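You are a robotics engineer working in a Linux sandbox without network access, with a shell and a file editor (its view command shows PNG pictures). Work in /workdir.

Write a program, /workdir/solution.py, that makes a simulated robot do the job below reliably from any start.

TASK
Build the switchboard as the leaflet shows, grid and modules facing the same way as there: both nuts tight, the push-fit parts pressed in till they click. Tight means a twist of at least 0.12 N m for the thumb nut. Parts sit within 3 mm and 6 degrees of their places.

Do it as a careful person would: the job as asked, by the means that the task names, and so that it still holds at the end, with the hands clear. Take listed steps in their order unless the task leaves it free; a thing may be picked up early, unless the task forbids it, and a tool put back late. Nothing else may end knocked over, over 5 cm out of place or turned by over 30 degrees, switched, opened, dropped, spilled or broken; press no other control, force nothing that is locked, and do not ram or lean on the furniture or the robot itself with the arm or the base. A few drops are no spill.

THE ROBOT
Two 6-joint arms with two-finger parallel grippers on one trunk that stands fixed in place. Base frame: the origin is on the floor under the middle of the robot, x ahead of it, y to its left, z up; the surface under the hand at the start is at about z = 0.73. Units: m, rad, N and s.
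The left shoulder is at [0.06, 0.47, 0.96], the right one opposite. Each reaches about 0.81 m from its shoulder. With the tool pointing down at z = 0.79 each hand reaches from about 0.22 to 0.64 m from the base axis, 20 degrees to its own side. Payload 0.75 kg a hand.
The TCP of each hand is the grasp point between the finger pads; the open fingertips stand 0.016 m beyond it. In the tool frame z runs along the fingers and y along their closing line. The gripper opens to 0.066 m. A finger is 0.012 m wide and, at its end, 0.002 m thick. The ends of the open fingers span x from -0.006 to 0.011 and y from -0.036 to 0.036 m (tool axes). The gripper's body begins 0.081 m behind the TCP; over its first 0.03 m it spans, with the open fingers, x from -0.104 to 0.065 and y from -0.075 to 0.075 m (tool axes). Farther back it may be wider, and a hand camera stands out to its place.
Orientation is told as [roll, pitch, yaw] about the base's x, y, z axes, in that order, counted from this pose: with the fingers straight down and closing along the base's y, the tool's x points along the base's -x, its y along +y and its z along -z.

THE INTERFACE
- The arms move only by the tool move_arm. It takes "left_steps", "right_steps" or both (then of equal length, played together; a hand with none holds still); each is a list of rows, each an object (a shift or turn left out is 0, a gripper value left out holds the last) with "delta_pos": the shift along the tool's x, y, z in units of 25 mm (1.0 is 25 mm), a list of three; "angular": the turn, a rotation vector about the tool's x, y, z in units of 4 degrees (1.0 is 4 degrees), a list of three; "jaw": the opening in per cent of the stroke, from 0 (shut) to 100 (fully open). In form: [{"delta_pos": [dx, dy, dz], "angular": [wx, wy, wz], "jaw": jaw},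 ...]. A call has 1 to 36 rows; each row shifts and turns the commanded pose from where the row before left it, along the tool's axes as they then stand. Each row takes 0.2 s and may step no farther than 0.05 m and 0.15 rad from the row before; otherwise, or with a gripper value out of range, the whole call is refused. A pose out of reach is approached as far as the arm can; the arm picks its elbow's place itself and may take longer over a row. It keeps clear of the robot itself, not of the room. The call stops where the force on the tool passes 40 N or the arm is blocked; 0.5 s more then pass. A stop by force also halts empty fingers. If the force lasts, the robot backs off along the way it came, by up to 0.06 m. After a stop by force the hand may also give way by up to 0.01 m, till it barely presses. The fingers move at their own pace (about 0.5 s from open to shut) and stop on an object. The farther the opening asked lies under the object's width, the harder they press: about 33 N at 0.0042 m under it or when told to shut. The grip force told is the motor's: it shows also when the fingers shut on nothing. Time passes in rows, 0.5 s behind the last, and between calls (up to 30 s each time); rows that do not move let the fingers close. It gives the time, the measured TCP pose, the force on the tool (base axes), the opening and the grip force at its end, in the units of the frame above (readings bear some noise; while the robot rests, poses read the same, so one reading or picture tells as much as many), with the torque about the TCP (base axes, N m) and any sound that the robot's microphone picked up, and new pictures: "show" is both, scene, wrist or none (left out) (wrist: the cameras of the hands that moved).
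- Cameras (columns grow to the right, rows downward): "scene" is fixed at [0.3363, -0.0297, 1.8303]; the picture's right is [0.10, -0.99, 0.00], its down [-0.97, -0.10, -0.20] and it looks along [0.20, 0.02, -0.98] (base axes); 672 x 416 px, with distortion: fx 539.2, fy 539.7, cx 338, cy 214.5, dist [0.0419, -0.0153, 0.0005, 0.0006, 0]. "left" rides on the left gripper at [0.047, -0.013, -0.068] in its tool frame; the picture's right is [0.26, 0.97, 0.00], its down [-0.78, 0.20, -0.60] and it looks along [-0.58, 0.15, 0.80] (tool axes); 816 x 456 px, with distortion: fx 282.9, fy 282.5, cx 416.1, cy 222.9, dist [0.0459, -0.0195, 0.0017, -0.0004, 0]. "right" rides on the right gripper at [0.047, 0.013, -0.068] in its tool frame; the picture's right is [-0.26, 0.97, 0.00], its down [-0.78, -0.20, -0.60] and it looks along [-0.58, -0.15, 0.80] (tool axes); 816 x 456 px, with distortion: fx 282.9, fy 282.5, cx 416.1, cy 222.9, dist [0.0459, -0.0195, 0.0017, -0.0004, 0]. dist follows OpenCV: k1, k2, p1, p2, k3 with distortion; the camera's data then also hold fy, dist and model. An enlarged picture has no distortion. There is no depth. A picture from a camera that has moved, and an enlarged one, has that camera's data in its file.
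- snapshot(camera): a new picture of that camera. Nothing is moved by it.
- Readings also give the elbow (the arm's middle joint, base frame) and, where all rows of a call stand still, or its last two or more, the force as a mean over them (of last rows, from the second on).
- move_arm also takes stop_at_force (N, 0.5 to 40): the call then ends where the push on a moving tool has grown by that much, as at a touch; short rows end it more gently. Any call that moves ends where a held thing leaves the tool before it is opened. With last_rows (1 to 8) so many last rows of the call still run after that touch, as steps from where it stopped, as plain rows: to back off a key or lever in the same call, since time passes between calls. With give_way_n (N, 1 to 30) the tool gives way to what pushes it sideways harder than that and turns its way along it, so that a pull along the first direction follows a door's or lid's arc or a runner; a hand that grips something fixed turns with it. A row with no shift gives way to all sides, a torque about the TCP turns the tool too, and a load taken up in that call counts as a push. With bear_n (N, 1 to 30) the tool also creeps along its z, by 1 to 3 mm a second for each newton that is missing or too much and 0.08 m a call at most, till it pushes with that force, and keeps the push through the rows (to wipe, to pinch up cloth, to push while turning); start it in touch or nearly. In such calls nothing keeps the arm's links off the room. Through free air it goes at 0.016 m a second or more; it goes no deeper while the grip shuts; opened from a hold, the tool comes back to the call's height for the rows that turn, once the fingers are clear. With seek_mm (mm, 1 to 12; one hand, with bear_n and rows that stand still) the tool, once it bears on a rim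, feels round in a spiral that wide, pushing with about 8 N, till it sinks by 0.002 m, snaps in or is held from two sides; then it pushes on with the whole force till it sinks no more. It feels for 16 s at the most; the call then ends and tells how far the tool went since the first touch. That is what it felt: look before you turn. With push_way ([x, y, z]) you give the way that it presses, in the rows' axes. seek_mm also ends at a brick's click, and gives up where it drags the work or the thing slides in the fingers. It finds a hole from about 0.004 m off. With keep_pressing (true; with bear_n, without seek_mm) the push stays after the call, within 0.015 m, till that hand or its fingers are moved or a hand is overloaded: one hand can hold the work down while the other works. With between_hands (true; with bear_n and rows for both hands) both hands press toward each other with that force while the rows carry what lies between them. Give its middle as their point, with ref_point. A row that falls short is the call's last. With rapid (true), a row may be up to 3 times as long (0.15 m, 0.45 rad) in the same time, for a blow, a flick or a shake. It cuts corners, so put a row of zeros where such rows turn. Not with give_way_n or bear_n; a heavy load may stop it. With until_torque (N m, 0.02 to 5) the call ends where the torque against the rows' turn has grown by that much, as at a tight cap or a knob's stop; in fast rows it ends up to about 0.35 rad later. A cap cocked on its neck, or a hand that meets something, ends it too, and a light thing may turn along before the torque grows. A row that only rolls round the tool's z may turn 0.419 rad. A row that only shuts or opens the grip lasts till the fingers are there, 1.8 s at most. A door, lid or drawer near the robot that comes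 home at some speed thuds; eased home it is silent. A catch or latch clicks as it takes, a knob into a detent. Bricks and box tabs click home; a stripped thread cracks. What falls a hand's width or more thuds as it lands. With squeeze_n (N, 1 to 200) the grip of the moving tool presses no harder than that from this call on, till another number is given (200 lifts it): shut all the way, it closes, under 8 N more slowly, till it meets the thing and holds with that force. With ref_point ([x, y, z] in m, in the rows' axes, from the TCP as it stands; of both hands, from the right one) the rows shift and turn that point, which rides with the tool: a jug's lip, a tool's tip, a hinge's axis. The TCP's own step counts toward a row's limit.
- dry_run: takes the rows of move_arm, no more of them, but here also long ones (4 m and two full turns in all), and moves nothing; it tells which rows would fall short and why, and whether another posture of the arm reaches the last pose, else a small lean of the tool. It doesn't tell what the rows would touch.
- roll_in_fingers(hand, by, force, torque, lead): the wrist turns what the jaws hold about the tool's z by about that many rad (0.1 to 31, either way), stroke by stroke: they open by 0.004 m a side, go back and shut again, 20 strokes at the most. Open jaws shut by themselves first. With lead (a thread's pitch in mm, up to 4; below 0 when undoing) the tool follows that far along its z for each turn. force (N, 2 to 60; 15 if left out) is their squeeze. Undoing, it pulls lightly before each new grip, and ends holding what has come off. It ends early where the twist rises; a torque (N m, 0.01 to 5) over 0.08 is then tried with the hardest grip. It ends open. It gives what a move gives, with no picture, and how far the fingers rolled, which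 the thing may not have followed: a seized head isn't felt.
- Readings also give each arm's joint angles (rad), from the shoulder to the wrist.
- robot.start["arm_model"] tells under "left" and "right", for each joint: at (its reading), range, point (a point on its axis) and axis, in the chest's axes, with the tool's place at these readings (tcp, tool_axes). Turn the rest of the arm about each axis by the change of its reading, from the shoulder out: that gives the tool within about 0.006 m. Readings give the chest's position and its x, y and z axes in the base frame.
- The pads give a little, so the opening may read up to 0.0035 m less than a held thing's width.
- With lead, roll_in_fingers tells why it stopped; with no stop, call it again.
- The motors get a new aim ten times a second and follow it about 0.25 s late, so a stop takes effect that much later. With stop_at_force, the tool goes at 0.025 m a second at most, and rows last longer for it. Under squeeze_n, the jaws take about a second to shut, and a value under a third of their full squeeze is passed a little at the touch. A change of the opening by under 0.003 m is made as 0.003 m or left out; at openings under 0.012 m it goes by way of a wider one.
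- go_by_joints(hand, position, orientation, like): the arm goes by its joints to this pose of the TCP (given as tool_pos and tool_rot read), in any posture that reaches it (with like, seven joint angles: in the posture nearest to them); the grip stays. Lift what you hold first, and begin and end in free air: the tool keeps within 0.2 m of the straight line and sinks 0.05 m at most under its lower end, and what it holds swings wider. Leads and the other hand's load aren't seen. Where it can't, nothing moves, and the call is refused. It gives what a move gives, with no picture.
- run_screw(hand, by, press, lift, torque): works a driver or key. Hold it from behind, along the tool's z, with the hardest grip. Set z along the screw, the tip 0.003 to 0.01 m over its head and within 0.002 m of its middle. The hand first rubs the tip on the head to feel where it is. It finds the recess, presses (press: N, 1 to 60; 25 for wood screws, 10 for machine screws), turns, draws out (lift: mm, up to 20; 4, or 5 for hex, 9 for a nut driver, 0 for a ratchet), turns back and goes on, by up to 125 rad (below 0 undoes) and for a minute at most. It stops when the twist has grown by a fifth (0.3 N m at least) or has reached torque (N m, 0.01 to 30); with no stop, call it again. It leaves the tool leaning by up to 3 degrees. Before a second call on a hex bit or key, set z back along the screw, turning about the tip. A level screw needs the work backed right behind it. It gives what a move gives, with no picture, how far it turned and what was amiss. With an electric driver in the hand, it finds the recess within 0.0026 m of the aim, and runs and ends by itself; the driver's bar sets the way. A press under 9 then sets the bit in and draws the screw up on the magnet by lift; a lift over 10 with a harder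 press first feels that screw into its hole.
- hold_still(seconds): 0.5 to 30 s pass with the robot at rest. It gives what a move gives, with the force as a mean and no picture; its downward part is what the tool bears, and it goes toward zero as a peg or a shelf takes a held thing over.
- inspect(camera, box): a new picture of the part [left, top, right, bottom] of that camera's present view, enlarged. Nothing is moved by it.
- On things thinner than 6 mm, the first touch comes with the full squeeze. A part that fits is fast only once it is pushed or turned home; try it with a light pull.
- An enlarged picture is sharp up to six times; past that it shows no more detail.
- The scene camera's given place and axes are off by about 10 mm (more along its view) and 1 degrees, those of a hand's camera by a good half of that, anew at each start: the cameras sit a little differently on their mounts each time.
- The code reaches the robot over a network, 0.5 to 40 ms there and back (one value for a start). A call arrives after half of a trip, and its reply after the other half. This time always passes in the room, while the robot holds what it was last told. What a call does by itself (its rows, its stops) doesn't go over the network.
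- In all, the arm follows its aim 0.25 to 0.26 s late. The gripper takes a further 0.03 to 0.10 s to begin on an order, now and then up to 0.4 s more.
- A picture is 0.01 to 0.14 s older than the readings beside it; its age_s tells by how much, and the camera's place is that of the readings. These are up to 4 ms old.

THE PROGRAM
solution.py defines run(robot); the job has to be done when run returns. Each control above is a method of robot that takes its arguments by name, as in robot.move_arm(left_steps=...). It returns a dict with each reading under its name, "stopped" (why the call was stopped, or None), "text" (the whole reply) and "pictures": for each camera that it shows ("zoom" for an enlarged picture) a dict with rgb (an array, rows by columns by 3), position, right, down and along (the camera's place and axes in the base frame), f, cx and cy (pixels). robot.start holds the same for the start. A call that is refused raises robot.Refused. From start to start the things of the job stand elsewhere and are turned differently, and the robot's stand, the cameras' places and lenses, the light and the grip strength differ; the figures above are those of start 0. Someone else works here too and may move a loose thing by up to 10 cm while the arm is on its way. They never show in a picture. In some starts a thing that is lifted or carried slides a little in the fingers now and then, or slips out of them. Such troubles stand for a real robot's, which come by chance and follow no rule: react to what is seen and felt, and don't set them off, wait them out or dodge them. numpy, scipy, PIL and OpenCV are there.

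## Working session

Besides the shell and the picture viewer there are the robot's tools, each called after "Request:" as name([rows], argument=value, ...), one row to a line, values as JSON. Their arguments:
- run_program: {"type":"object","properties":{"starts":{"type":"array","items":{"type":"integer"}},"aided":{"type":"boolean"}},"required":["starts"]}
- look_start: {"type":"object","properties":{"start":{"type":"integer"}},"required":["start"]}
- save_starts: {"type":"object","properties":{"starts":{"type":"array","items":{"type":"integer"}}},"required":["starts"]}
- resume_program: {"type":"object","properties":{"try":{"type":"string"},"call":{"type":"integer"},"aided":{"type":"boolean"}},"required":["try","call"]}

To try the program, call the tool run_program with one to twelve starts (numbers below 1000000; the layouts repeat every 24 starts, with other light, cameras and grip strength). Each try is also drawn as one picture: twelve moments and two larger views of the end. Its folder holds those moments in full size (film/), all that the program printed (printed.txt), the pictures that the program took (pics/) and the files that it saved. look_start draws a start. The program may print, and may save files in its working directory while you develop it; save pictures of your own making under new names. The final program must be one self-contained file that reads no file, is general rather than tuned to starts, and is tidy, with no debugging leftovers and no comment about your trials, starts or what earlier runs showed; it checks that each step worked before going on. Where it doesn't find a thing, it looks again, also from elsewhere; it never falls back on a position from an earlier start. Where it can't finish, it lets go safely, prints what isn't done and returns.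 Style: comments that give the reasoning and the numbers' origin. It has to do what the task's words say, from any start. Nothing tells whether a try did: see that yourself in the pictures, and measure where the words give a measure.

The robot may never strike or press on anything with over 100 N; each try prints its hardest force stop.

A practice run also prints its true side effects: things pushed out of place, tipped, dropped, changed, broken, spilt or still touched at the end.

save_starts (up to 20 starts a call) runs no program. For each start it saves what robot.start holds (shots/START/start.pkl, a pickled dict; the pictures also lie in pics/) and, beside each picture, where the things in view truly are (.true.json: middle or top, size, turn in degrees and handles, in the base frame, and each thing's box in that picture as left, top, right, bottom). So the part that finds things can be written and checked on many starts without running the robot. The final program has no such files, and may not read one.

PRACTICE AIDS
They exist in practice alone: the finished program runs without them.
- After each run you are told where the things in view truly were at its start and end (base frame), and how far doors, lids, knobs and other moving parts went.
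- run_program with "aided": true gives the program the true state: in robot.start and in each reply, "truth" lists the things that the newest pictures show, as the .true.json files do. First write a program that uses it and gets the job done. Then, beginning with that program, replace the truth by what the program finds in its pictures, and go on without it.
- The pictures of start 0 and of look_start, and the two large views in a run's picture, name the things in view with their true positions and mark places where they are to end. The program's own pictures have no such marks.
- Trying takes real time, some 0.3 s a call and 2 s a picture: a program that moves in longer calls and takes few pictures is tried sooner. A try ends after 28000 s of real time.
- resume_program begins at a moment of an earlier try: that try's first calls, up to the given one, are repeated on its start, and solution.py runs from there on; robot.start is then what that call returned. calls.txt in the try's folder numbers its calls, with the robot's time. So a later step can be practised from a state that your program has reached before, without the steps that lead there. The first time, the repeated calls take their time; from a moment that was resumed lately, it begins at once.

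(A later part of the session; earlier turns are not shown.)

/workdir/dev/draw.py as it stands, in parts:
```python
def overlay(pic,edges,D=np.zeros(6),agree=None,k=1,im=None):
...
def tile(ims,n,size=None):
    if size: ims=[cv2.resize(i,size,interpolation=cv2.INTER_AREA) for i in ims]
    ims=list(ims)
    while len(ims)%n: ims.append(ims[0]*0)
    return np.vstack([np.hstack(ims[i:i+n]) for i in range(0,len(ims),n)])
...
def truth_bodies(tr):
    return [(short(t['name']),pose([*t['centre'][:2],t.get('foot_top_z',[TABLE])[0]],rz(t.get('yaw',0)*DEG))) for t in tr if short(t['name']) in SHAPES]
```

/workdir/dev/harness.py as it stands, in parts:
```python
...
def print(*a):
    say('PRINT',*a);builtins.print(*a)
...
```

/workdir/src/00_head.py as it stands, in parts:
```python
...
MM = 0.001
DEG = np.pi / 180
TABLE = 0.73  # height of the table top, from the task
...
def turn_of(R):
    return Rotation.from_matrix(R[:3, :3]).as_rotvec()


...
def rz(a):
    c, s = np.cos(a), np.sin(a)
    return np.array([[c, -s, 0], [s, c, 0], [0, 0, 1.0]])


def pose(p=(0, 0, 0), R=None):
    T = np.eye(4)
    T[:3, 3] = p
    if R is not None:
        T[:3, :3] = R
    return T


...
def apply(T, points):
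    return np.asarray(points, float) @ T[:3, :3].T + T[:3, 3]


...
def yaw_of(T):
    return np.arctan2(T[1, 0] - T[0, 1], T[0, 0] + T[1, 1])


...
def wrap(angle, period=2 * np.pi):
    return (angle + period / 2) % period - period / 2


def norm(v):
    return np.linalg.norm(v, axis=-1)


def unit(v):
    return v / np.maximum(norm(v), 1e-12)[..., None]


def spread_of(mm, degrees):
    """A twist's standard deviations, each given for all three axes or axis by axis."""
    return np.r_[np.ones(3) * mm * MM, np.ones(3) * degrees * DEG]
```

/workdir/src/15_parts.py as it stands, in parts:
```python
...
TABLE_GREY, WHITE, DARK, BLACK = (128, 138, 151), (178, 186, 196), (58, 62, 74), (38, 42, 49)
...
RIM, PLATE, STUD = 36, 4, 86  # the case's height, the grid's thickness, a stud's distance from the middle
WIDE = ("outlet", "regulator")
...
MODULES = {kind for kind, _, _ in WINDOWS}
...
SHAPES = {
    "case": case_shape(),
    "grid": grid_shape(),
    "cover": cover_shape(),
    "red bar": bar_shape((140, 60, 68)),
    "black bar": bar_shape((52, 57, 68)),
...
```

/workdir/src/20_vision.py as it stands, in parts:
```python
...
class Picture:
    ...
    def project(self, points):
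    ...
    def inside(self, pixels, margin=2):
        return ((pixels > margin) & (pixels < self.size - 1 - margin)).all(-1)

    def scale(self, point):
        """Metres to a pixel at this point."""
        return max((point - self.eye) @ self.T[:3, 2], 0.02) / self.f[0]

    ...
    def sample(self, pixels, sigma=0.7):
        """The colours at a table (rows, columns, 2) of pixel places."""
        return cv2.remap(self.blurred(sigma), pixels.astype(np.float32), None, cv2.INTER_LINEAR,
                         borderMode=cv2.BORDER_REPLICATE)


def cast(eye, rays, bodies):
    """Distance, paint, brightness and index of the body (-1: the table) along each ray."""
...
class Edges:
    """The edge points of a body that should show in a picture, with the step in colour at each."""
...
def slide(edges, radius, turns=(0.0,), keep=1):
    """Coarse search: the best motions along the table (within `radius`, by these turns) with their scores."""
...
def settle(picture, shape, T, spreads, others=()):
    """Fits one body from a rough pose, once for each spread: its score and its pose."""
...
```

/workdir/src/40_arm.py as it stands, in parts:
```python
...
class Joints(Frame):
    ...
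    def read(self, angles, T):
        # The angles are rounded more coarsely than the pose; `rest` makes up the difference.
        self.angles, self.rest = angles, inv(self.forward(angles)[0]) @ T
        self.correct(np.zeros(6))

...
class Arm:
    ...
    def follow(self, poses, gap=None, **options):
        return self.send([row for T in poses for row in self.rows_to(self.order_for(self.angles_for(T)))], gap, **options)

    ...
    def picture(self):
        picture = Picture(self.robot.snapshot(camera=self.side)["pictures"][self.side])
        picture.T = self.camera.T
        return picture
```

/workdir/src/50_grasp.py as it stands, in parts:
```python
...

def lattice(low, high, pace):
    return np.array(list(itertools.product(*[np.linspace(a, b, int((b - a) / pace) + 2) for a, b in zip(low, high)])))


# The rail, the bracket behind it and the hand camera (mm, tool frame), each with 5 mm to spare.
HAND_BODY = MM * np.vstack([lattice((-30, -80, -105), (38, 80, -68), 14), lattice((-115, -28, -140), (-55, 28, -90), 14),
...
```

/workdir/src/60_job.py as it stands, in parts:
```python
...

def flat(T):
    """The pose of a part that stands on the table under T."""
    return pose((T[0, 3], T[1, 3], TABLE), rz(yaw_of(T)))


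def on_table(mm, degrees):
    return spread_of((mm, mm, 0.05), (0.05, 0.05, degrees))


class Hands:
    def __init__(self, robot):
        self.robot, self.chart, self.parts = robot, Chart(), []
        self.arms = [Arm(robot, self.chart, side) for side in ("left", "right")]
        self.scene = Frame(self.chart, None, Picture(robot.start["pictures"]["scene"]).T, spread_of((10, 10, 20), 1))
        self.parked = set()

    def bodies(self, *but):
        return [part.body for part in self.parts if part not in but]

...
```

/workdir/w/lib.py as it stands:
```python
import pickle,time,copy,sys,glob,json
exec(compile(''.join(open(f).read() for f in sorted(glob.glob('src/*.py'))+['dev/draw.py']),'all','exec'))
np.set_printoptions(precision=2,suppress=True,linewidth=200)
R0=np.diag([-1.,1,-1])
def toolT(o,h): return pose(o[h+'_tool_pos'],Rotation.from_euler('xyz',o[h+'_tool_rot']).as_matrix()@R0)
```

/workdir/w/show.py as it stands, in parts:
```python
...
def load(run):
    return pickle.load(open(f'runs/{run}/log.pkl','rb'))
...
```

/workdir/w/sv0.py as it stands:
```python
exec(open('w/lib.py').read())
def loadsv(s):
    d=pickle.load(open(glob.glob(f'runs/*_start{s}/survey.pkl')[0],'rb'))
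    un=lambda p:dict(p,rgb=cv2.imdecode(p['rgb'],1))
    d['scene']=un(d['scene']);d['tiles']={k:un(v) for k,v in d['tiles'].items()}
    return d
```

View /workdir/w/a.png

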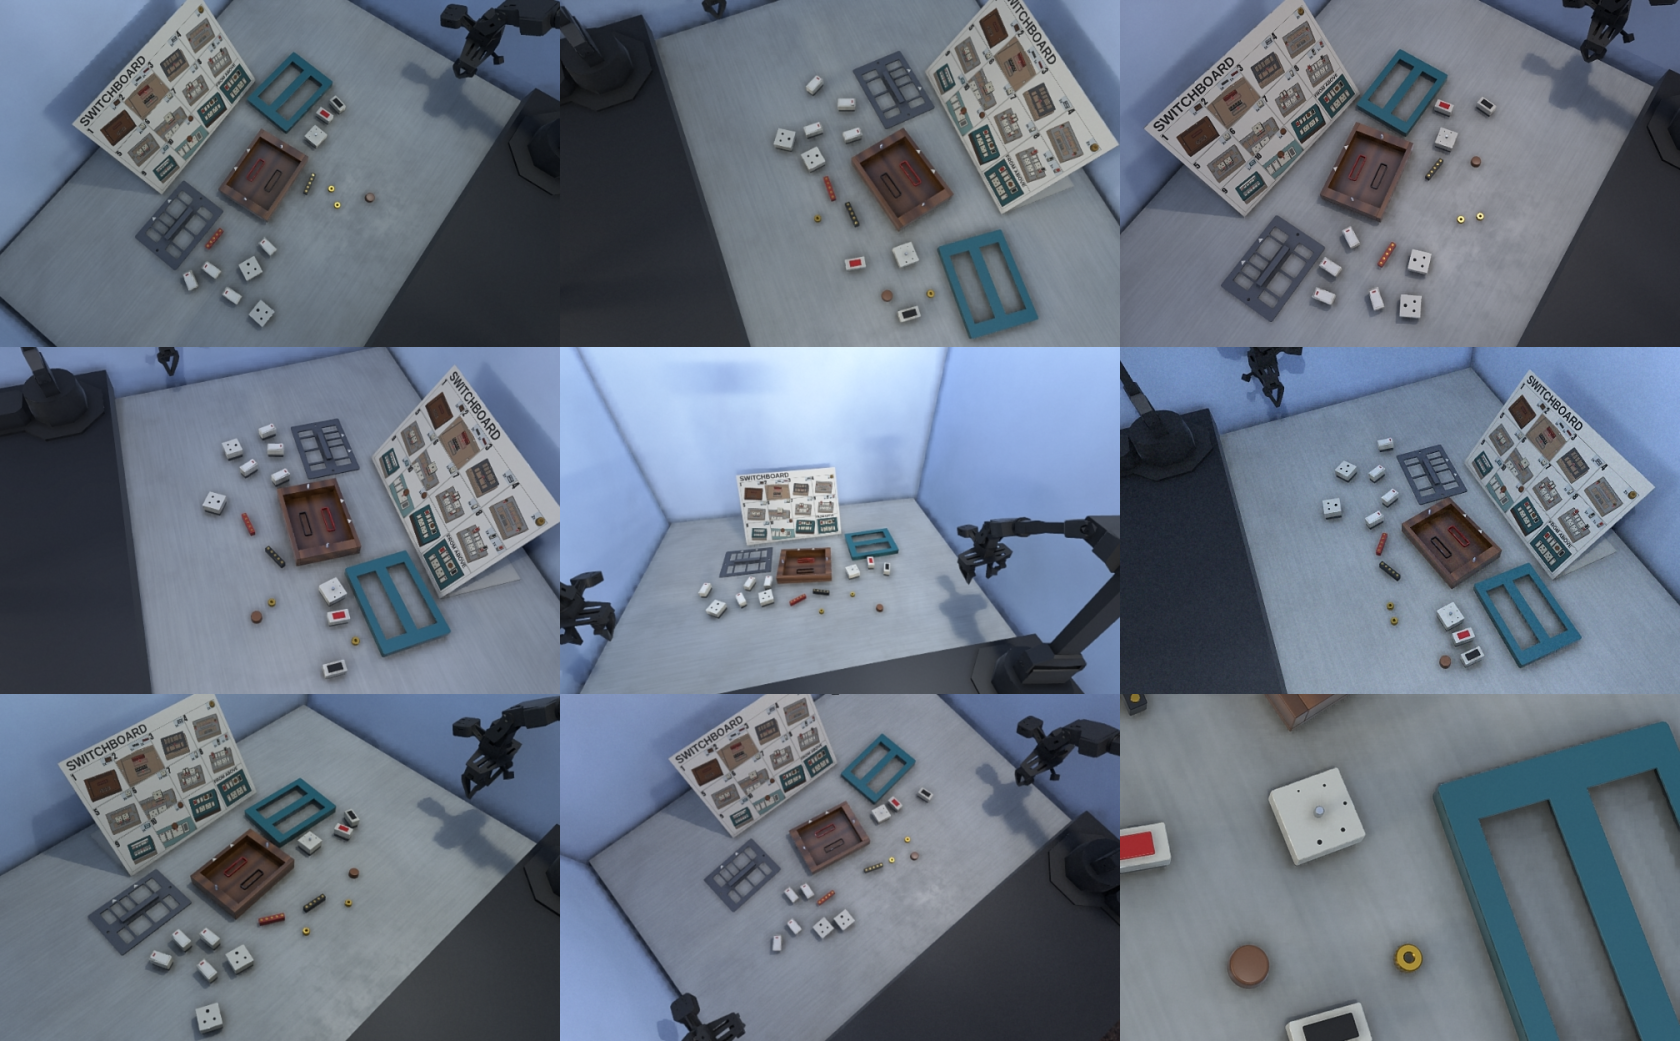

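```bash
cd /workdir && cat > src/25_search.py <<'EOF'
# --------------------------------------------------------------------------------------
# Searching: colour suggests places, the outline confirms one, the markings tell which
# part it is and which way it faces.
# --------------------------------------------------------------------------------------

CELL = 4 * MM
# The table between the robot's stand, the leaflet and the two walls.
FIELD = np.stack(np.meshgrid(np.arange(0.2, 0.82, CELL), np.arange(-0.6, 0.6, CELL), indexing="ij"), -1)
ROUND = ("nut", "knob")
# Parts that have the same outline, and the turns (degrees) that leave it as it is.
LOOKALIKES = [(WIDE, (0, 90, 180, 270)), (("switch", "pilot", "fuse"), (0, 180)), (("case",), (0, 180)), (("grid",), (0, 180))]


def tone(colour):
    return np.log(np.asarray(colour, float) + 15)


def likely_places(picture, shape, bodies, count):
    """Points over the table where a patch has the shape's size and colour and is none of the bodies."""
    solid = max(shape.solids, key=lambda s: np.ptp(s.corners, axis=0).prod())
    points = np.dstack([FIELD, np.full(FIELD.shape[:2], TABLE + solid.corners[:, 2].max())])
    pixels = picture.project(points)
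    rays = unit(points - picture.eye).reshape(-1, 3)
    free = picture.inside(pixels) & (cast(picture.eye, rays, bodies)[3] < 0).reshape(FIELD.shape[:2])
    free = cv2.erode(free.astype(np.uint8), np.ones((3, 3))) > 0
    if free.sum() < 500:
        return []
    tones = tone(picture.sample(pixels))
    # The table is the smooth surface that most of the cells follow.
    x, y = np.moveaxis(FIELD - (0.5, 0), -1, 0)
    terms = np.dstack([x ** i * y ** j for i in range(3) for j in range(3)])
    A, b = terms[free][::5], tones[free][::5]
    off = b - np.percentile(b, 60, axis=0)
    for width in 0.4, 0.3, 0.2, 0.15:
        weight = 1 / (1 + (norm(off)[:, None] / width) ** 2)
        table = np.linalg.lstsq(A * weight, b * weight, rcond=None)[0]
        off = b - A @ table
    tones -= terms @ table
    wanted = tone(solid.colour) - tone(TABLE_GREY)
    share = tones @ wanted / (wanted @ wanted)
    liking = np.clip(np.minimum(share, 1) - norm(tones - share[..., None] * wanted) / norm(wanted), 0, 1) * free
    size = shape.radius / 2.5 / CELL
    liking = cv2.GaussianBlur(liking, (0, 0), size) - cv2.GaussianBlur(liking, (0, 0), 3 * size)
    peaks = (liking >= cv2.dilate(liking, np.ones((7, 7)))) & (liking > 0.02)
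    return points[peaks][np.argsort(-liking[peaks])[:count]]


def outline_near(picture, kind, place, others):
    """The best fit of a part that stands on the table near this place: its score and its pose."""
    shape, found = SHAPES[kind], []
    # Which edges show depends on the turn, so they are worked out anew every 30 degrees.
    for yaw in [0] if kind in ROUND else range(0, 180, 30):
        T = pose((*place[:2], TABLE), rz(yaw * DEG))
        turns = [0.0] if kind in ROUND else np.arange(-12.5, 15, 5) * DEG
        found += [(score, D @ T) for score, D in slide(Edges(picture, shape, T, others), 15 * MM + shape.radius / 4, turns)]
    found = sorted(found, key=lambda f: -f[0])[:2]
    spreads = [spread_of((2, 2, 0.05), (0.05, 0.05, 2)), spread_of((1, 1, 1), (1, 1, 1))]
    return max([settle(picture, shape, T, spreads, others) for score, T in found if score > 0.15] + [(0.0, None)],
               key=lambda f: f[0])


def markings(picture, kind, T, others):
    """The kinds and facings that this outline allows, the best first, each with its misfit in colour."""
    kinds, turns = next((group for group in LOOKALIKES if kind in group[0]), ((kind,), (0,)))
    shape = SHAPES[kind]
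    top = {"case": RIM, "grid": PLATE}.get(kind, 30) * MM
    points = apply(T, lattice((*shape.low[:2] + 1.5 * MM, top), (*shape.high[:2] - 1.5 * MM, top), shape.radius / 50))
    rays, pixels = unit(points - picture.eye), picture.project(points)
    shown = picture.inside(pixels) & (cast(picture.eye, rays, [(shape, T), *others])[3] == 0)
    if shown.mean() < 0.4:
        return [(np.inf, kind, T)]
    seen, found = tone(picture.sample(pixels[None, shown])[0]), []
    for other, angle in itertools.product(kinds, turns):
        turned = T @ pose(R=rz(angle * DEG))
        _, paint, light, _ = cast(picture.eye, rays[shown], [(SHAPES[other], turned)])
        off = seen - tone(paint * light[:, None])
        found.append((np.mean(norm(off - off.mean(0)) ** 2), other, turned))
    return sorted(found, key=lambda f: f[0])


EOF
python - <<'EOF'
import re
s=open('/workdir/src/50_grasp.py').read()
a=s.index('def lattice');b=s.index('# The rail')
open('/workdir/src/50_grasp.py','w').write(s[:a]+s[b:])
h=open('/workdir/src/00_head.py').read()
h+='''def lattice(low, high, pace):
    return np.array(list(itertools.product(*[np.linspace(a, b, int(np.ceil((b - a) / pace)) + 1) for a, b in zip(low, high)])))


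'''
open('/workdir/src/00_head.py','w').write(h)
EOF
cat > w/sv1.py <<'EOF'
exec(open('w/sv0.py').read())
KIT=["case","grid","cover","outlet","outlet","regulator"]+["switch"]*4+["pilot","fuse","red bar","black bar","knob","nut","nut"]
for s in map(int,sys.argv[1:]):
    t0=time.time()
    d=loadsv(s);pic=Picture(d['scene']);tiles=[Picture(v) for v in d['tiles'].values()]
    def closer(p,r):
        m=[min((t.size/2-np.abs(t.project(p)-t.size/2)))*t.scale(p) for t in tiles]
        return tiles[np.argmax(m)] if max(m)>.6*r and r<.1 else pic
    TR=truth_bodies(d['truth'])
    found=[];lost=list(KIT);out=[]
    for kind in dict.fromkeys(KIT):
        if kind not in lost: continue
        B=lambda:[(SHAPES[k],T) for k,T in found]
        for n,p in enumerate(likely_places(pic,SHAPES[kind],B(),16 if kind in MODULES else 6)):
            z=closer(p,SHAPES[kind].radius)
            sc,T=outline_near(z,kind,p,B())
            if sc<.55:
                if sc>.4: out.append('(%s %d)'%(kind[:3],sc*100))
                continue
            m=markings(z,kind,T,B());_,k,T=m[0]
            tk,tT=min(TR,key=lambda t:norm(t[1][:2,3]-T[:2,3]))
            dy=wrap(yaw_of(T)-yaw_of(tT),np.pi if 'bar' in k else 2*np.pi)/DEG
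            bad=k!='cover' and (tk!=k or (k not in ROUND and abs(dy)>5))
            out.append('%s%s#%d %d %s'%('BAD!' if bad else '',k[:3],n,sc*100,'/'.join('%d'%(min(f[0],9)*1000) for f in m[:2])))
            if k in lost: lost.remove(k);found.append((k,T))
            else: out.append('EXTRA')
    print(s,'%.0fs'%(time.time()-t0),'LOST',lost,' | '.join(out))
EOF
export OMP_NUM_THREADS=1; (python w/sv1.py 24 25 26 27 & python w/sv1.py 28 29 30 31; wait)
```

```text
24 10s LOST ['case', 'fuse', 'knob'] (cas 52) | gri#1 74 47/57 | cov#0 59 34 | cov#1 57 9000 | EXTRA | reg#0 65 42/79 | out#1 71 23/236 | out#2 70 53/238 | (out 49) | (out 44) | (out 52) | (out 52) | (out 40) | swi#0 63 56/188 | swi#1 59 50/165 | swi#2 66 47/179 | swi#3 66 54/184 | (swi 45) | (swi 42) | (swi 44) | BAD!pil#13 70 100/100 | (fus 41) | red#0 90 32 | (red 42) | (bla 41) | BAD!bla#3 74 9000 | BAD!bla#4 66 9000 | EXTRA | (kno 45) | nut#0 87 312 | nut#1 85 349
25 8s LOST ['cover', 'fuse'] cas#0 60 121/153 | gri#0 77 63/77 | (cov 51) | (cov 51) | reg#0 72 19/74 | out#1 72 20/268 | out#2 78 25/268 | (out 48) | (out 47) | (out 46) | (out 48) | swi#0 76 56/192 | swi#1 72 42/191 | swi#2 77 41/198 | swi#3 74 55/189 | BAD!pil#9 66 48/48 | (swi 53) | (fus 44) | (fus 41) | red#0 95 36 | BAD!red#2 89 129 | EXTRA | bla#0 89 69 | kno#0 83 19 | (kno 42) | (kno 47) | nut#0 84 161 | nut#1 88 108
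26 9s LOST ['fuse', 'black bar'] cas#0 56 162/191 | gri#0 75 41/55 | cov#0 56 202 | out#0 71 16/245 | out#1 67 17/240 | reg#2 71 33/85 | (out 40) | (out 42) | (out 40) | (out 50) | swi#0 70 40/173 | swi#1 68 62/176 | swi#2 61 47/205 | swi#3 70 42/166 | (swi 46) | BAD!swi#6 61 403/423 | EXTRA | BAD!pil#14 73 98/98 | (fus 43) | (fus 54) | red#0 92 44 | BAD!red#2 92 144 | EXTRA | kno#0 82 32 | nut#0 82 301 | nut#1 82 346
27 11s LOST ['case'] (cas 54) | gri#0 77 81/100 | cov#0 56 22 | (cov 44) | cov#3 58 9000 | EXTRA | out#0 61 62/274 | reg#1 66 21/75 | out#2 59 92/284 | (out 43) | (out 44) | (out 43) | (out 48) | (out 52) | swi#0 62 61/217 | swi#1 65 45/211 | swi#2 66 47/201 | swi#3 67 77/207 | (swi 45) | BAD!pil#8 75 74/74 | BAD!pil#10 74 95/95 | EXTRA | (swi 49) | (fus 53) | (fus 47) | BAD!fus#11 95 148/148 | red#0 88 67 | bla#0 90 106 | kno#0 72 15 | (kno 40) | nut#0 87 150 | nut#1 89 9000
28 12s LOST ['fuse'] cas#0 71 172/219 | (gri 46) | gri#1 81 91/109 | cov#0 63 30 | reg#0 75 25/80 | out#1 74 24/277 | out#2 74 24/262 | (out 44) | (out 44) | (out 46) | swi#0 72 47/218 | swi#1 76 38/217 | swi#2 63 45/216 | swi#3 73 38/203 | (swi 40) | (swi 46) | BAD!pil#11 80 107/107 | (fus 44) | red#0 89 9000 | BAD!bla#3 72 9000 | bla#4 89 9000 | EXTRA | kno#0 83 9000 | (kno 43) | (kno 42) | nut#0 85 9000 | nut#1 84 9000
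29 9s LOST ['cover', 'fuse'] cas#0 84 178/211 | gri#0 79 92/116 | (cov 52) | (cov 51) | reg#0 75 15/85 | out#1 74 18/316 | out#2 73 30/312 | (out 47) | (out 45) | (out 44) | (out 51) | (out 46) | swi#0 74 28/226 | swi#1 70 43/240 | swi#2 76 30/206 | swi#3 76 52/203 | (swi 43) | BAD!pil#9 79 62/62 | (swi 43) | BAD!pil#12 78 64/64 | EXTRA | BAD!swi#2 55 407/481 | EXTRA | (fus 51) | red#0 90 54 | BAD!red#4 92 146 | EXTRA | bla#0 92 139 | kno#0 77 14 | nut#0 89 9000 | nut#1 88 9000
30 9s LOST ['cover', 'fuse'] cas#0 77 219/253 | (cas 40) | gri#0 73 58/74 | (cov 51) | out#0 65 31/234 | out#1 63 33/238 | reg#2 64 21/78 | (out 41) | (out 49) | (out 52) | swi#0 71 48/208 | swi#1 69 59/199 | swi#2 65 62/193 | swi#3 67 58/179 | (swi 50) | BAD!pil#10 71 141/141 | (fus 46) | (fus 42) | red#0 87 9000 | BAD!red#2 90 9000 | EXTRA | bla#0 90 9000 | kno#0 75 9000 | nut#0 86 9000 | nut#1 87 9000
31 10s LOST ['pilot', 'fuse', 'black bar'] cas#0 62 130/140 | gri#0 78 46/58 | cov#0 61 18 | cov#1 79 9000 | EXTRA | reg#0 75 23/74 | out#1 67 21/222 | out#2 71 20/226 | (out 40) | (out 42) | (out 49) | swi#0 62 37/162 | (swi 53) | swi#2 67 53/162 | swi#3 70 35/168 | BAD!swi#7 57 533/578 | (pil 46) | (fus 53) | red#0 94 33 | BAD!red#3 90 124 | EXTRA | kno#1 77 51 | (kno 46) | nut#0 86 9000 | nut#1 83 230
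```

```bash
cd /workdir && cat > w/sv2.py <<'EOF'
exec(open('w/sv0.py').read())
ims=[]
for s,kind,tk in [(25,'cover',(6,-1)),(30,'cover',(6,-1)),(24,'case',(5,0)),(27,'switch',(5,1))]:
    d=loadsv(s);pic=Picture(d['scene']);z=Picture(d['tiles'][tk])
    im=None
    for p in likely_places(pic,SHAPES[kind],[],8 if kind=='switch' else 1):
        sc,T=outline_near(z,kind,p,[])
        if sc<.45: continue
        print(s,kind,sc,T[:3,3],yaw_of(T)/DEG)
        im=overlay(z,Edges(z,SHAPES[kind],T),k=1.25,im=im)
    ims.append(im)
cv2.imwrite('w/a.png',tile(ims,2))
EOF
OMP_NUM_THREADS=1 python w/sv2.py
```

```text
25 cover 0.512775130834499 [ 0.7  -0.32  0.73] 83.48292228399508
30 cover 0.5138795050200631 [ 0.7  -0.21  0.73] 87.80293216074229
24 case 0.5472681491619256 [ 0.6  -0.01  0.73] 94.95667100906776
27 switch 0.4969231919787435 [0.47 0.26 0.73] 7.551872948570359
27 switch 0.6299120569740242 [0.56 0.3  0.73] 100.09371540343692
27 switch 0.6633017824228696 [0.55 0.14 0.73] 104.78509881321428
27 switch 0.6767585957964687 [0.56 0.23 0.73] 73.05264956178678
27 switch 0.6424758812412222 [0.48 0.19 0.73] 113.79196482563223
```

View /workdir/w/a.png

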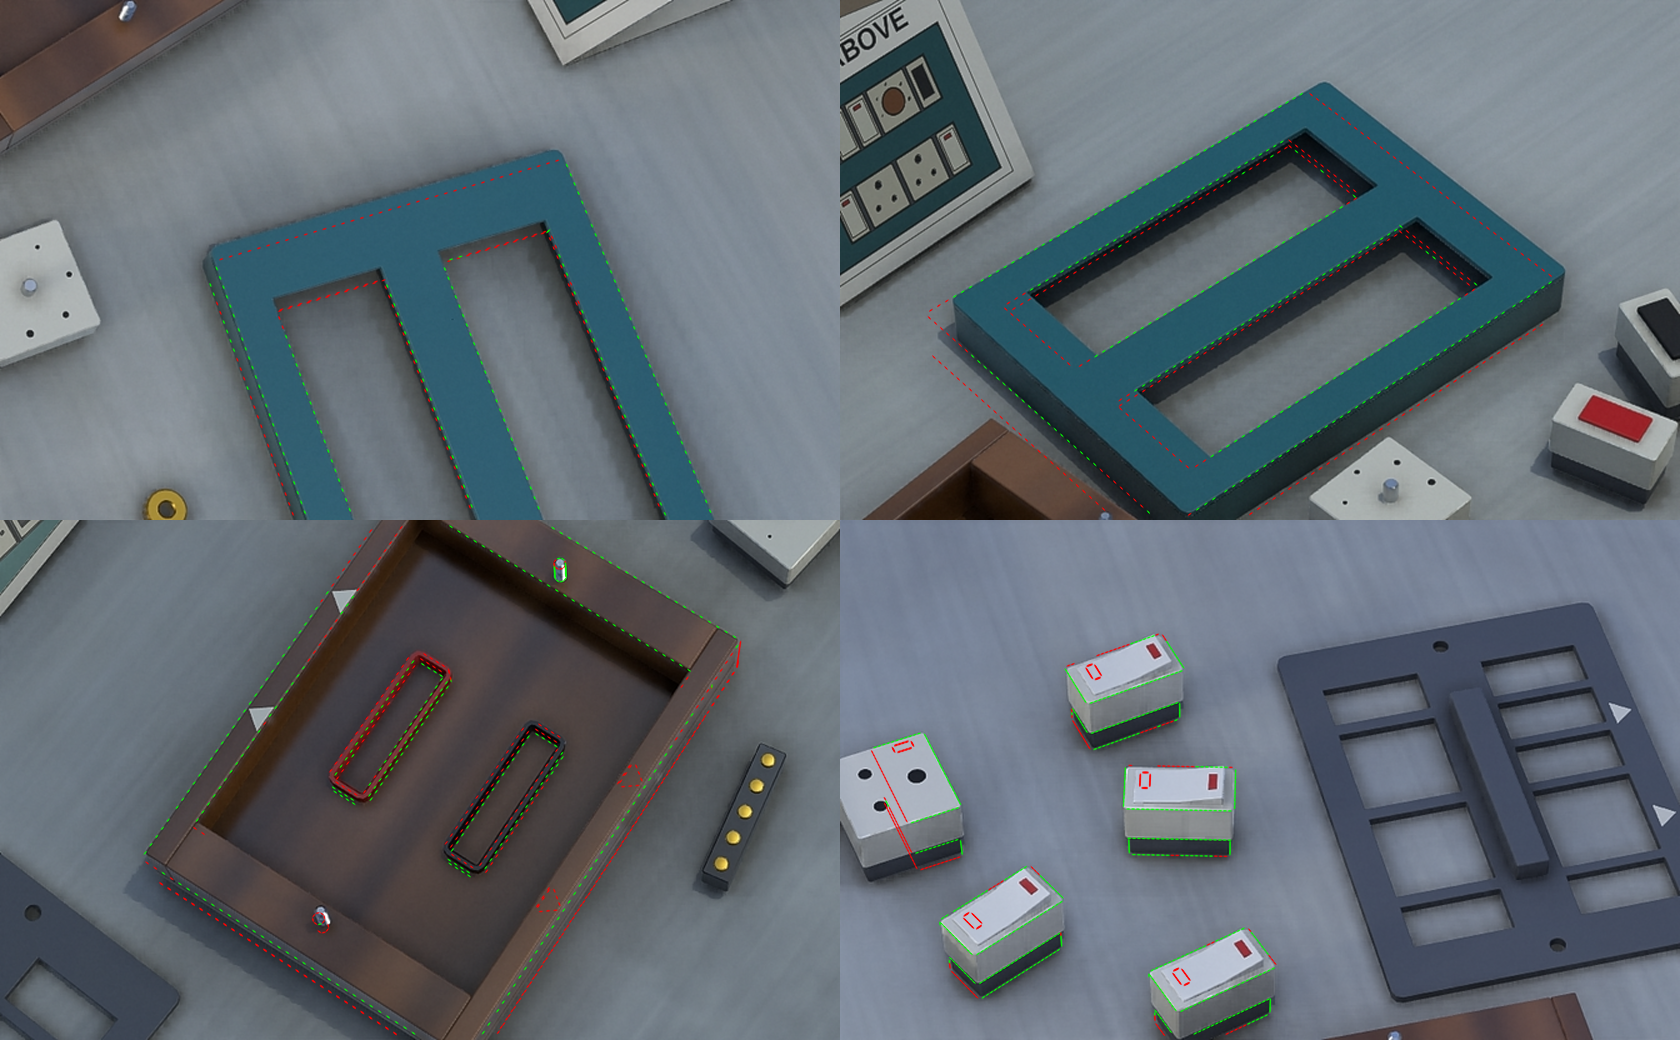

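```bash
cd /workdir && python - <<'EOF'
s=open('src/25_search.py').read()
a=s.index('def outline_near')
s=s[:a]+'''def outline_near(picture, kind, place, others):
    """The best fit of a part that stands on the table near this place: its score and its pose."""
    shape, found = SHAPES[kind], []
    # Which edges show depends on the turn, so they are worked out anew every 30 degrees.
    for yaw in [0] if kind in ROUND else range(-165, 0, 30):
        T = pose((*place[:2], TABLE), rz(yaw * DEG))
        turns = [0.0] if kind in ROUND else np.arange(-12.5, 15, 5) * DEG
        found += [(score, D @ T) for score, D in slide(Edges(picture, shape, T, others), 15 * MM + shape.radius / 3, turns)]
    found = sorted(found, key=lambda f: -f[0])[:2]
    spreads = [on_table(1.5 + 0.03 * shape.radius / MM, 2), on_table(1, 1)]
    return max([settle(picture, shape, T, spreads, others) for score, T in found if score > 0.15] + [(0.0, None)],
               key=lambda f: f[0])


def likeness(picture, bodies, others):
    """For each of some bodies of one outline: the share of the colours in and round it that it explains."""
    shape, T = bodies[0]
    outline = picture.project(apply(T, shape.hull))
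    pace = min(shape.radius / 30, 2 * MM) / picture.scale(T[:3, 3])
    low, high = np.maximum(outline.min(0) - 6 * pace, 0), np.minimum(outline.max(0) + 6 * pace, picture.size - 1)
    if (high - low).min() < 12 * pace:
        return np.zeros(len(bodies))
    pixels = np.stack(np.meshgrid(*[np.arange(a, b, pace) for a, b in zip(low, high)]), -1)
    rays = picture.rays(pixels)
    which = cast(picture.eye, rays, [bodies[0], *others])[3].reshape(pixels.shape[:2])
    near = (cv2.dilate((which == 0).astype(np.uint8), np.ones((9, 9))) > 0) & (which <= 0)
    if (which == 0).sum() < 300:
        return np.zeros(len(bodies))
    blur = max(1.0, 0.9 / pace)
    seen, shares = tone(picture.sample(pixels, max(0.5, 0.9 * pace)))[near], []
    for body in bodies:
        _, paint, light, _ = cast(picture.eye, rays, [body, *others])
        drawn = tone(cv2.GaussianBlur((paint * light[:, None]).reshape(*near.shape, 3), (0, 0), blur))[near]
        shares.append(1 - (seen - drawn).var(0).sum() / (seen.var(0).sum() + drawn.var(0).sum()))
    return np.array(shares)


def identify(picture, kind, T, others):
    """The kind and facing that suit this outline best: likeness, kind and pose."""
    kinds, turns = next((group for group in LOOKALIKES if kind in group[0]), ((kind,), (0,)))
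    options = [(other, T @ pose(R=rz(angle * DEG))) for angle in turns for other in kinds]
    shares = likeness(picture, [(SHAPES[other], turned) for other, turned in options], others)
    # A part that looks the same both ways round keeps the facing that it has.
    best = np.flatnonzero(shares > shares.max() - 1e-3)[0]
    return shares[best], *options[best]


'''
open('src/25_search.py','w').write(s)
j=open('src/60_job.py').read()
a=j.index('def flat');b=j.index('class Hands')
open('src/00_head.py','a').write(j[a:b])
open('src/60_job.py','w').write(j[:a]+j[b:])
s=open('w/sv1.py').read()
a=s.index('            if sc<.55');b=s.index("    print(s,'%.0fs'")
s=s[:a]+'''            if sc<.35: continue
            lk,k,T=identify(z,kind,T,B())
            sc=settle(z,SHAPES[k],T,[spread_of((1,1,6),.7)],B())[0]
            tk,tT=min(TR,key=lambda t:norm(t[1][:2,3]-T[:2,3]))
            dy=wrap(yaw_of(T)-yaw_of(tT))/DEG
            bad=k!='cover' and (tk!=k or (k not in ROUND and abs(dy)>5) or norm(tT[:2,3]-T[:2,3])>.05)
            ok=sc>.5 and lk>.6
            if ok or not bad or lk>.5: out.append(('%s%s#%d %d/%d' if ok else '(%s%s#%d %d/%d)')%('BAD!' if bad else '',k[:3],n,sc*100,lk*100))
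            if not ok: continue
            if k in lost: lost.remove(k);found.append((k,T))
            else: out.append('EXTRA')
'''+s[b:]
open('w/sv1.py','w').write(s)
EOF
export OMP_NUM_THREADS=1; (python w/sv1.py 24 25 26 27 & python w/sv1.py 28 29 30 31; wait)
```

```text
24 12s LOST ['cover', 'fuse', 'black bar', 'knob', 'nut', 'nut'] cas#0 66/67 | gri#0 86/80 | (cov#0 53/58) | (cov#1 59/53) | reg#0 88/78 | out#1 97/80 | out#2 98/72 | swi#0 92/64 | (swi#1 93/59) | swi#2 95/63 | swi#3 96/60 | (BAD!swi#4 45/55) | pil#13 91/84 | swi#0 93/60 | (BAD!swi#1 45/56) | red#0 90/76 | (BAD!bla#0 36/54) | (bla#5 81/52) | (kno#0 71/8) | (nut#0 86/53) | (nut#1 85/52)
25 10s LOST [] cas#0 79/72 | gri#0 85/87 | cov#0 52/66 | (cov#1 74/56) | reg#0 94/80 | out#1 97/89 | out#2 96/89 | (BAD!reg#3 41/79) | (BAD!reg#4 40/79) | (BAD!reg#5 43/69) | (BAD!reg#6 39/78) | swi#0 94/87 | swi#1 93/85 | swi#2 95/85 | swi#3 94/84 | pil#9 90/93 | BAD!pil#14 63/74 | EXTRA | (BAD!fus#7 48/54) | fus#15 89/94 | red#0 95/91 | BAD!red#2 89/74 | EXTRA | bla#0 90/91 | kno#0 83/63 | nut#0 84/75 | nut#1 88/85
26 11s LOST ['cover', 'fuse', 'black bar', 'nut', 'nut'] cas#0 73/60 | gri#0 86/85 | (cov#0 58/45) | (cov#5 37/31) | out#0 97/69 | out#1 96/70 | reg#2 87/81 | swi#0 93/65 | swi#1 95/61 | swi#2 88/63 | swi#3 98/61 | pil#14 92/86 | red#0 92/81 | BAD!red#2 91/70 | EXTRA | kno#0 82/73 | (nut#0 82/47) | (nut#1 82/43)
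27 11s LOST [] cas#0 73/66 | gri#0 83/87 | cov#0 56/63 | (cov#1 72/59) | (cov#3 47/37) | out#0 77/92 | out#1 75/92 | BAD!reg#2 64/79 | (BAD!reg#3 37/85) | (BAD!reg#4 33/83) | (BAD!reg#5 44/60) | (BAD!reg#6 38/72) | swi#0 78/91 | swi#1 83/91 | swi#2 85/90 | swi#3 82/88 | pil#8 94/93 | pil#10 91/84 | EXTRA | fus#11 95/95 | red#0 86/90 | BAD!red#2 88/75 | EXTRA | bla#0 88/88 | kno#0 72/88 | nut#0 87/85 | nut#1 89/90
28 14s LOST ['fuse'] cas#0 74/75 | gri#1 86/93 | cov#0 64/68 | BAD!reg#0 68/86 | out#1 92/86 | out#2 94/79 | (BAD!reg#3 39/74) | (BAD!reg#5 39/79) | swi#0 91/85 | swi#1 96/79 | swi#2 86/82 | swi#3 92/87 | pil#11 90/83 | red#0 89/93 | bla#3 89/96 | kno#0 83/87 | (BAD!kno#4 0/62) | nut#0 85/88 | nut#1 84/87
29 12s LOST ['fuse'] cas#0 88/72 | gri#0 86/92 | cov#0 57/68 | cov#1 80/68 | EXTRA | out#0 92/94 | reg#1 95/87 | out#2 92/94 | (BAD!reg#3 45/86) | (BAD!reg#4 39/77) | (BAD!reg#5 40/79) | (BAD!reg#6 47/83) | swi#0 93/92 | swi#1 92/91 | swi#2 94/92 | swi#3 95/91 | pil#8 92/88 | pil#11 93/87 | EXTRA | red#0 90/90 | BAD!red#4 92/79 | EXTRA | bla#0 92/93 | (BAD!bla#3 36/63) | kno#0 76/82 | nut#0 89/90 | nut#1 88/90
30 11s LOST ['cover', 'fuse'] cas#0 80/62 | gri#1 79/87 | (cov#0 51/32) | out#0 91/76 | out#1 89/80 | reg#2 84/81 | (BAD!reg#3 39/56) | (BAD!reg#4 36/65) | (BAD!reg#5 35/64) | (BAD!reg#6 38/57) | swi#0 92/76 | swi#1 88/78 | swi#2 85/75 | swi#3 87/76 | pil#10 85/80 | red#0 87/88 | BAD!red#2 90/81 | EXTRA | bla#0 90/92 | kno#0 73/88 | nut#0 86/77 | nut#1 87/80
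31 12s LOST ['pilot', 'fuse', 'knob', 'nut'] cas#0 71/68 | gri#0 86/89 | cov#0 61/70 | cov#1 69/61 | EXTRA | reg#0 91/78 | out#1 96/69 | out#2 98/73 | swi#0 91/65 | swi#1 93/64 | swi#2 93/60 | swi#3 95/64 | red#0 93/80 | BAD!red#3 90/61 | EXTRA | BAD!bla#5 71/82 | (kno#1 78/50) | nut#0 86/66 | (nut#1 83/57)
```

```bash
cd /workdir && cat > w/sv2.py <<'EOF'
exec(open('w/sv0.py').read())
ims=[]
for s,kind in [(24,'cover'),(30,'cover'),(26,'cover'),(29,'cover')]:
    d=loadsv(s);z=pic=Picture(d['scene'])
    p=likely_places(pic,SHAPES[kind],[],1)[0]
    sc,T=outline_near(z,kind,p,[])
    print(s,kind,p,sc,T[:3,3],yaw_of(T)/DEG)
    for sp in [spread_of((1,1,6),.7),spread_of((5,5,20),1),spread_of((5,5,20),1)]:
        sc,T=settle(z,SHAPES[kind],T,[sp]);print('   ',sc,T[:3,3]*1e3,turn_of(T@pose(R=rz(-yaw_of(T))))/DEG)
    im=overlay(z,Edges(z,SHAPES[kind],T),k=3);c=(z.project(T[:3,3])*3).astype(int)
    ims.append(cv2.getRectSubPix(im,(420,420),tuple(map(float,c))))
cv2.imwrite('w/a.png',tile(ims,4))
EOF
OMP_NUM_THREADS=1 python w/sv2.py
```

```text
24 cover [ 0.68 -0.27  0.75] 0.5428625993177885 [ 0.69 -0.25  0.73] -93.98001794580503
    0.5924948039257473 [ 693.74 -252.59  721.61] [1.3  1.29 0.  ]
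    0.5935658222511425 [ 696.4  -256.82  712.82] [ 0.68  1.33 -0.  ]
    0.6045503335100261 [ 684.99 -240.7   743.  ] [-0.26  0.22  0.  ]
30 cover [ 0.7  -0.19  0.75] 0.5297330012194696 [ 0.7  -0.23  0.73] -92.56091467688786
    0.579695704682354 [ 695.66 -226.22  727.66] [ 1.11  0.48 -0.  ]
    0.5844837026363252 [ 699.16 -229.46  722.87] [0.89 0.44 0.  ]
    0.5991790807540329 [ 701.54 -231.94  719.35] [ 0.6  0.4 -0. ]
26 cover [ 0.69 -0.2   0.75] 0.49858019734596226 [ 0.69 -0.21  0.73] -91.79948183831785
    0.5626197137903663 [ 694.3  -210.46  725.31] [1.07 0.87 0.  ]
    0.5979928199773551 [ 698.17 -217.04  713.08] [ 0.68  0.86 -0.  ]
    0.6358419987419422 [ 688.95 -218.52  737.18] [ 5.   -2.17 -0.  ]
29 cover [ 0.7  -0.21  0.75] 0.5780893945193748 [ 0.71 -0.26  0.73] -90.46495132365185
    0.596848999741062 [ 710.64 -255.25  728.24] [-0.41  0.28  0.  ]
    0.6044179047867814 [ 714.6  -255.43  712.65] [ 1.35  2.79 -0.  ]
    0.6229873450001103 [ 715.   -254.32  709.81] [1.93 3.65 0.  ]
```

View /workdir/w/a.png

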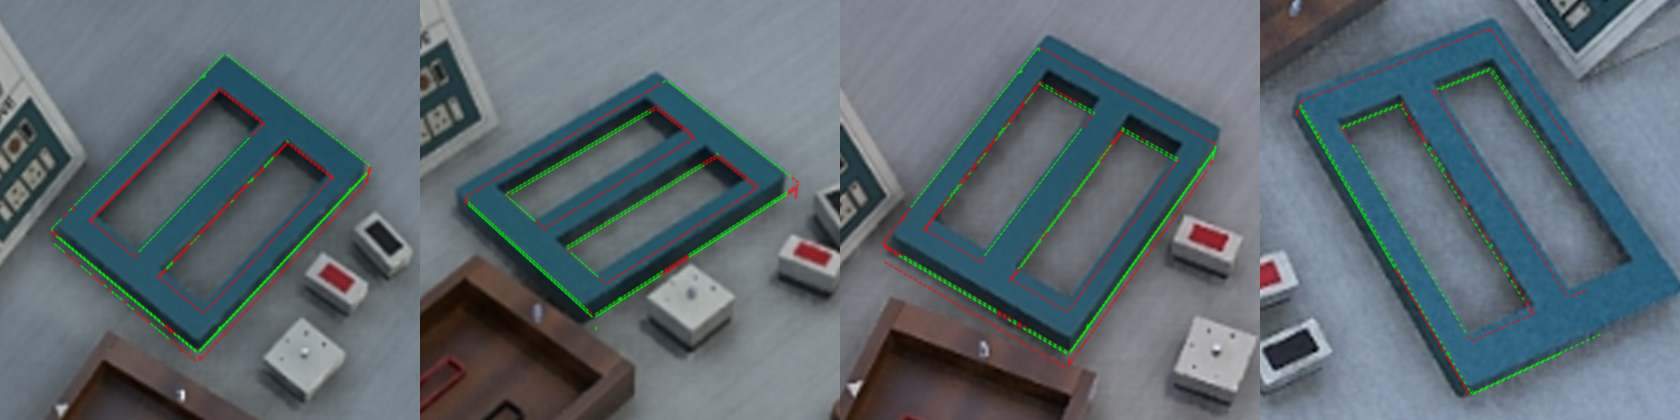

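```bash
cd /workdir && cat > w/sv3.py <<'EOF'
exec(open('w/sv0.py').read())
ims=[]
for s in (30,28):
    d=loadsv(s)
    im=d['tiles'][6,-1]['rgb'][:,:,::-1]
    im=(255*(im/255.)**.55).astype(np.uint8)
    ims.append(cv2.resize(im[50:416,60:620],None,fx=1.5,fy=1.5,interpolation=cv2.INTER_CUBIC))
    print(d['scene']['position'])
cv2.imwrite('w/a.png',tile(ims,2))
for s in range(24,32):
    for t in loadsv(s)['truth']:
        if 'cover' in t['name']: print(t)
T=json.load(open('w/truth_starts.json'))
print(str(T)[:100])
EOF
OMP_NUM_THREADS=1 python w/sv3.py; grep -l -i cover shots/*/pics/*.true.json | head -3; grep -h -o '.\{0,10\}cover.\{0,260\}' $(grep -l -i cover shots/*/pics/*.true.json | head -2) </dev/null | head -4
```

```text
[0.08 0.38 1.63]
[-0.11 -0.02  1.51]
{'0': [{'name': 'switchboard case', 'centre': [0.618, -0.027, 0.755], 'size': [0.204, 0.152, 0.051],
```

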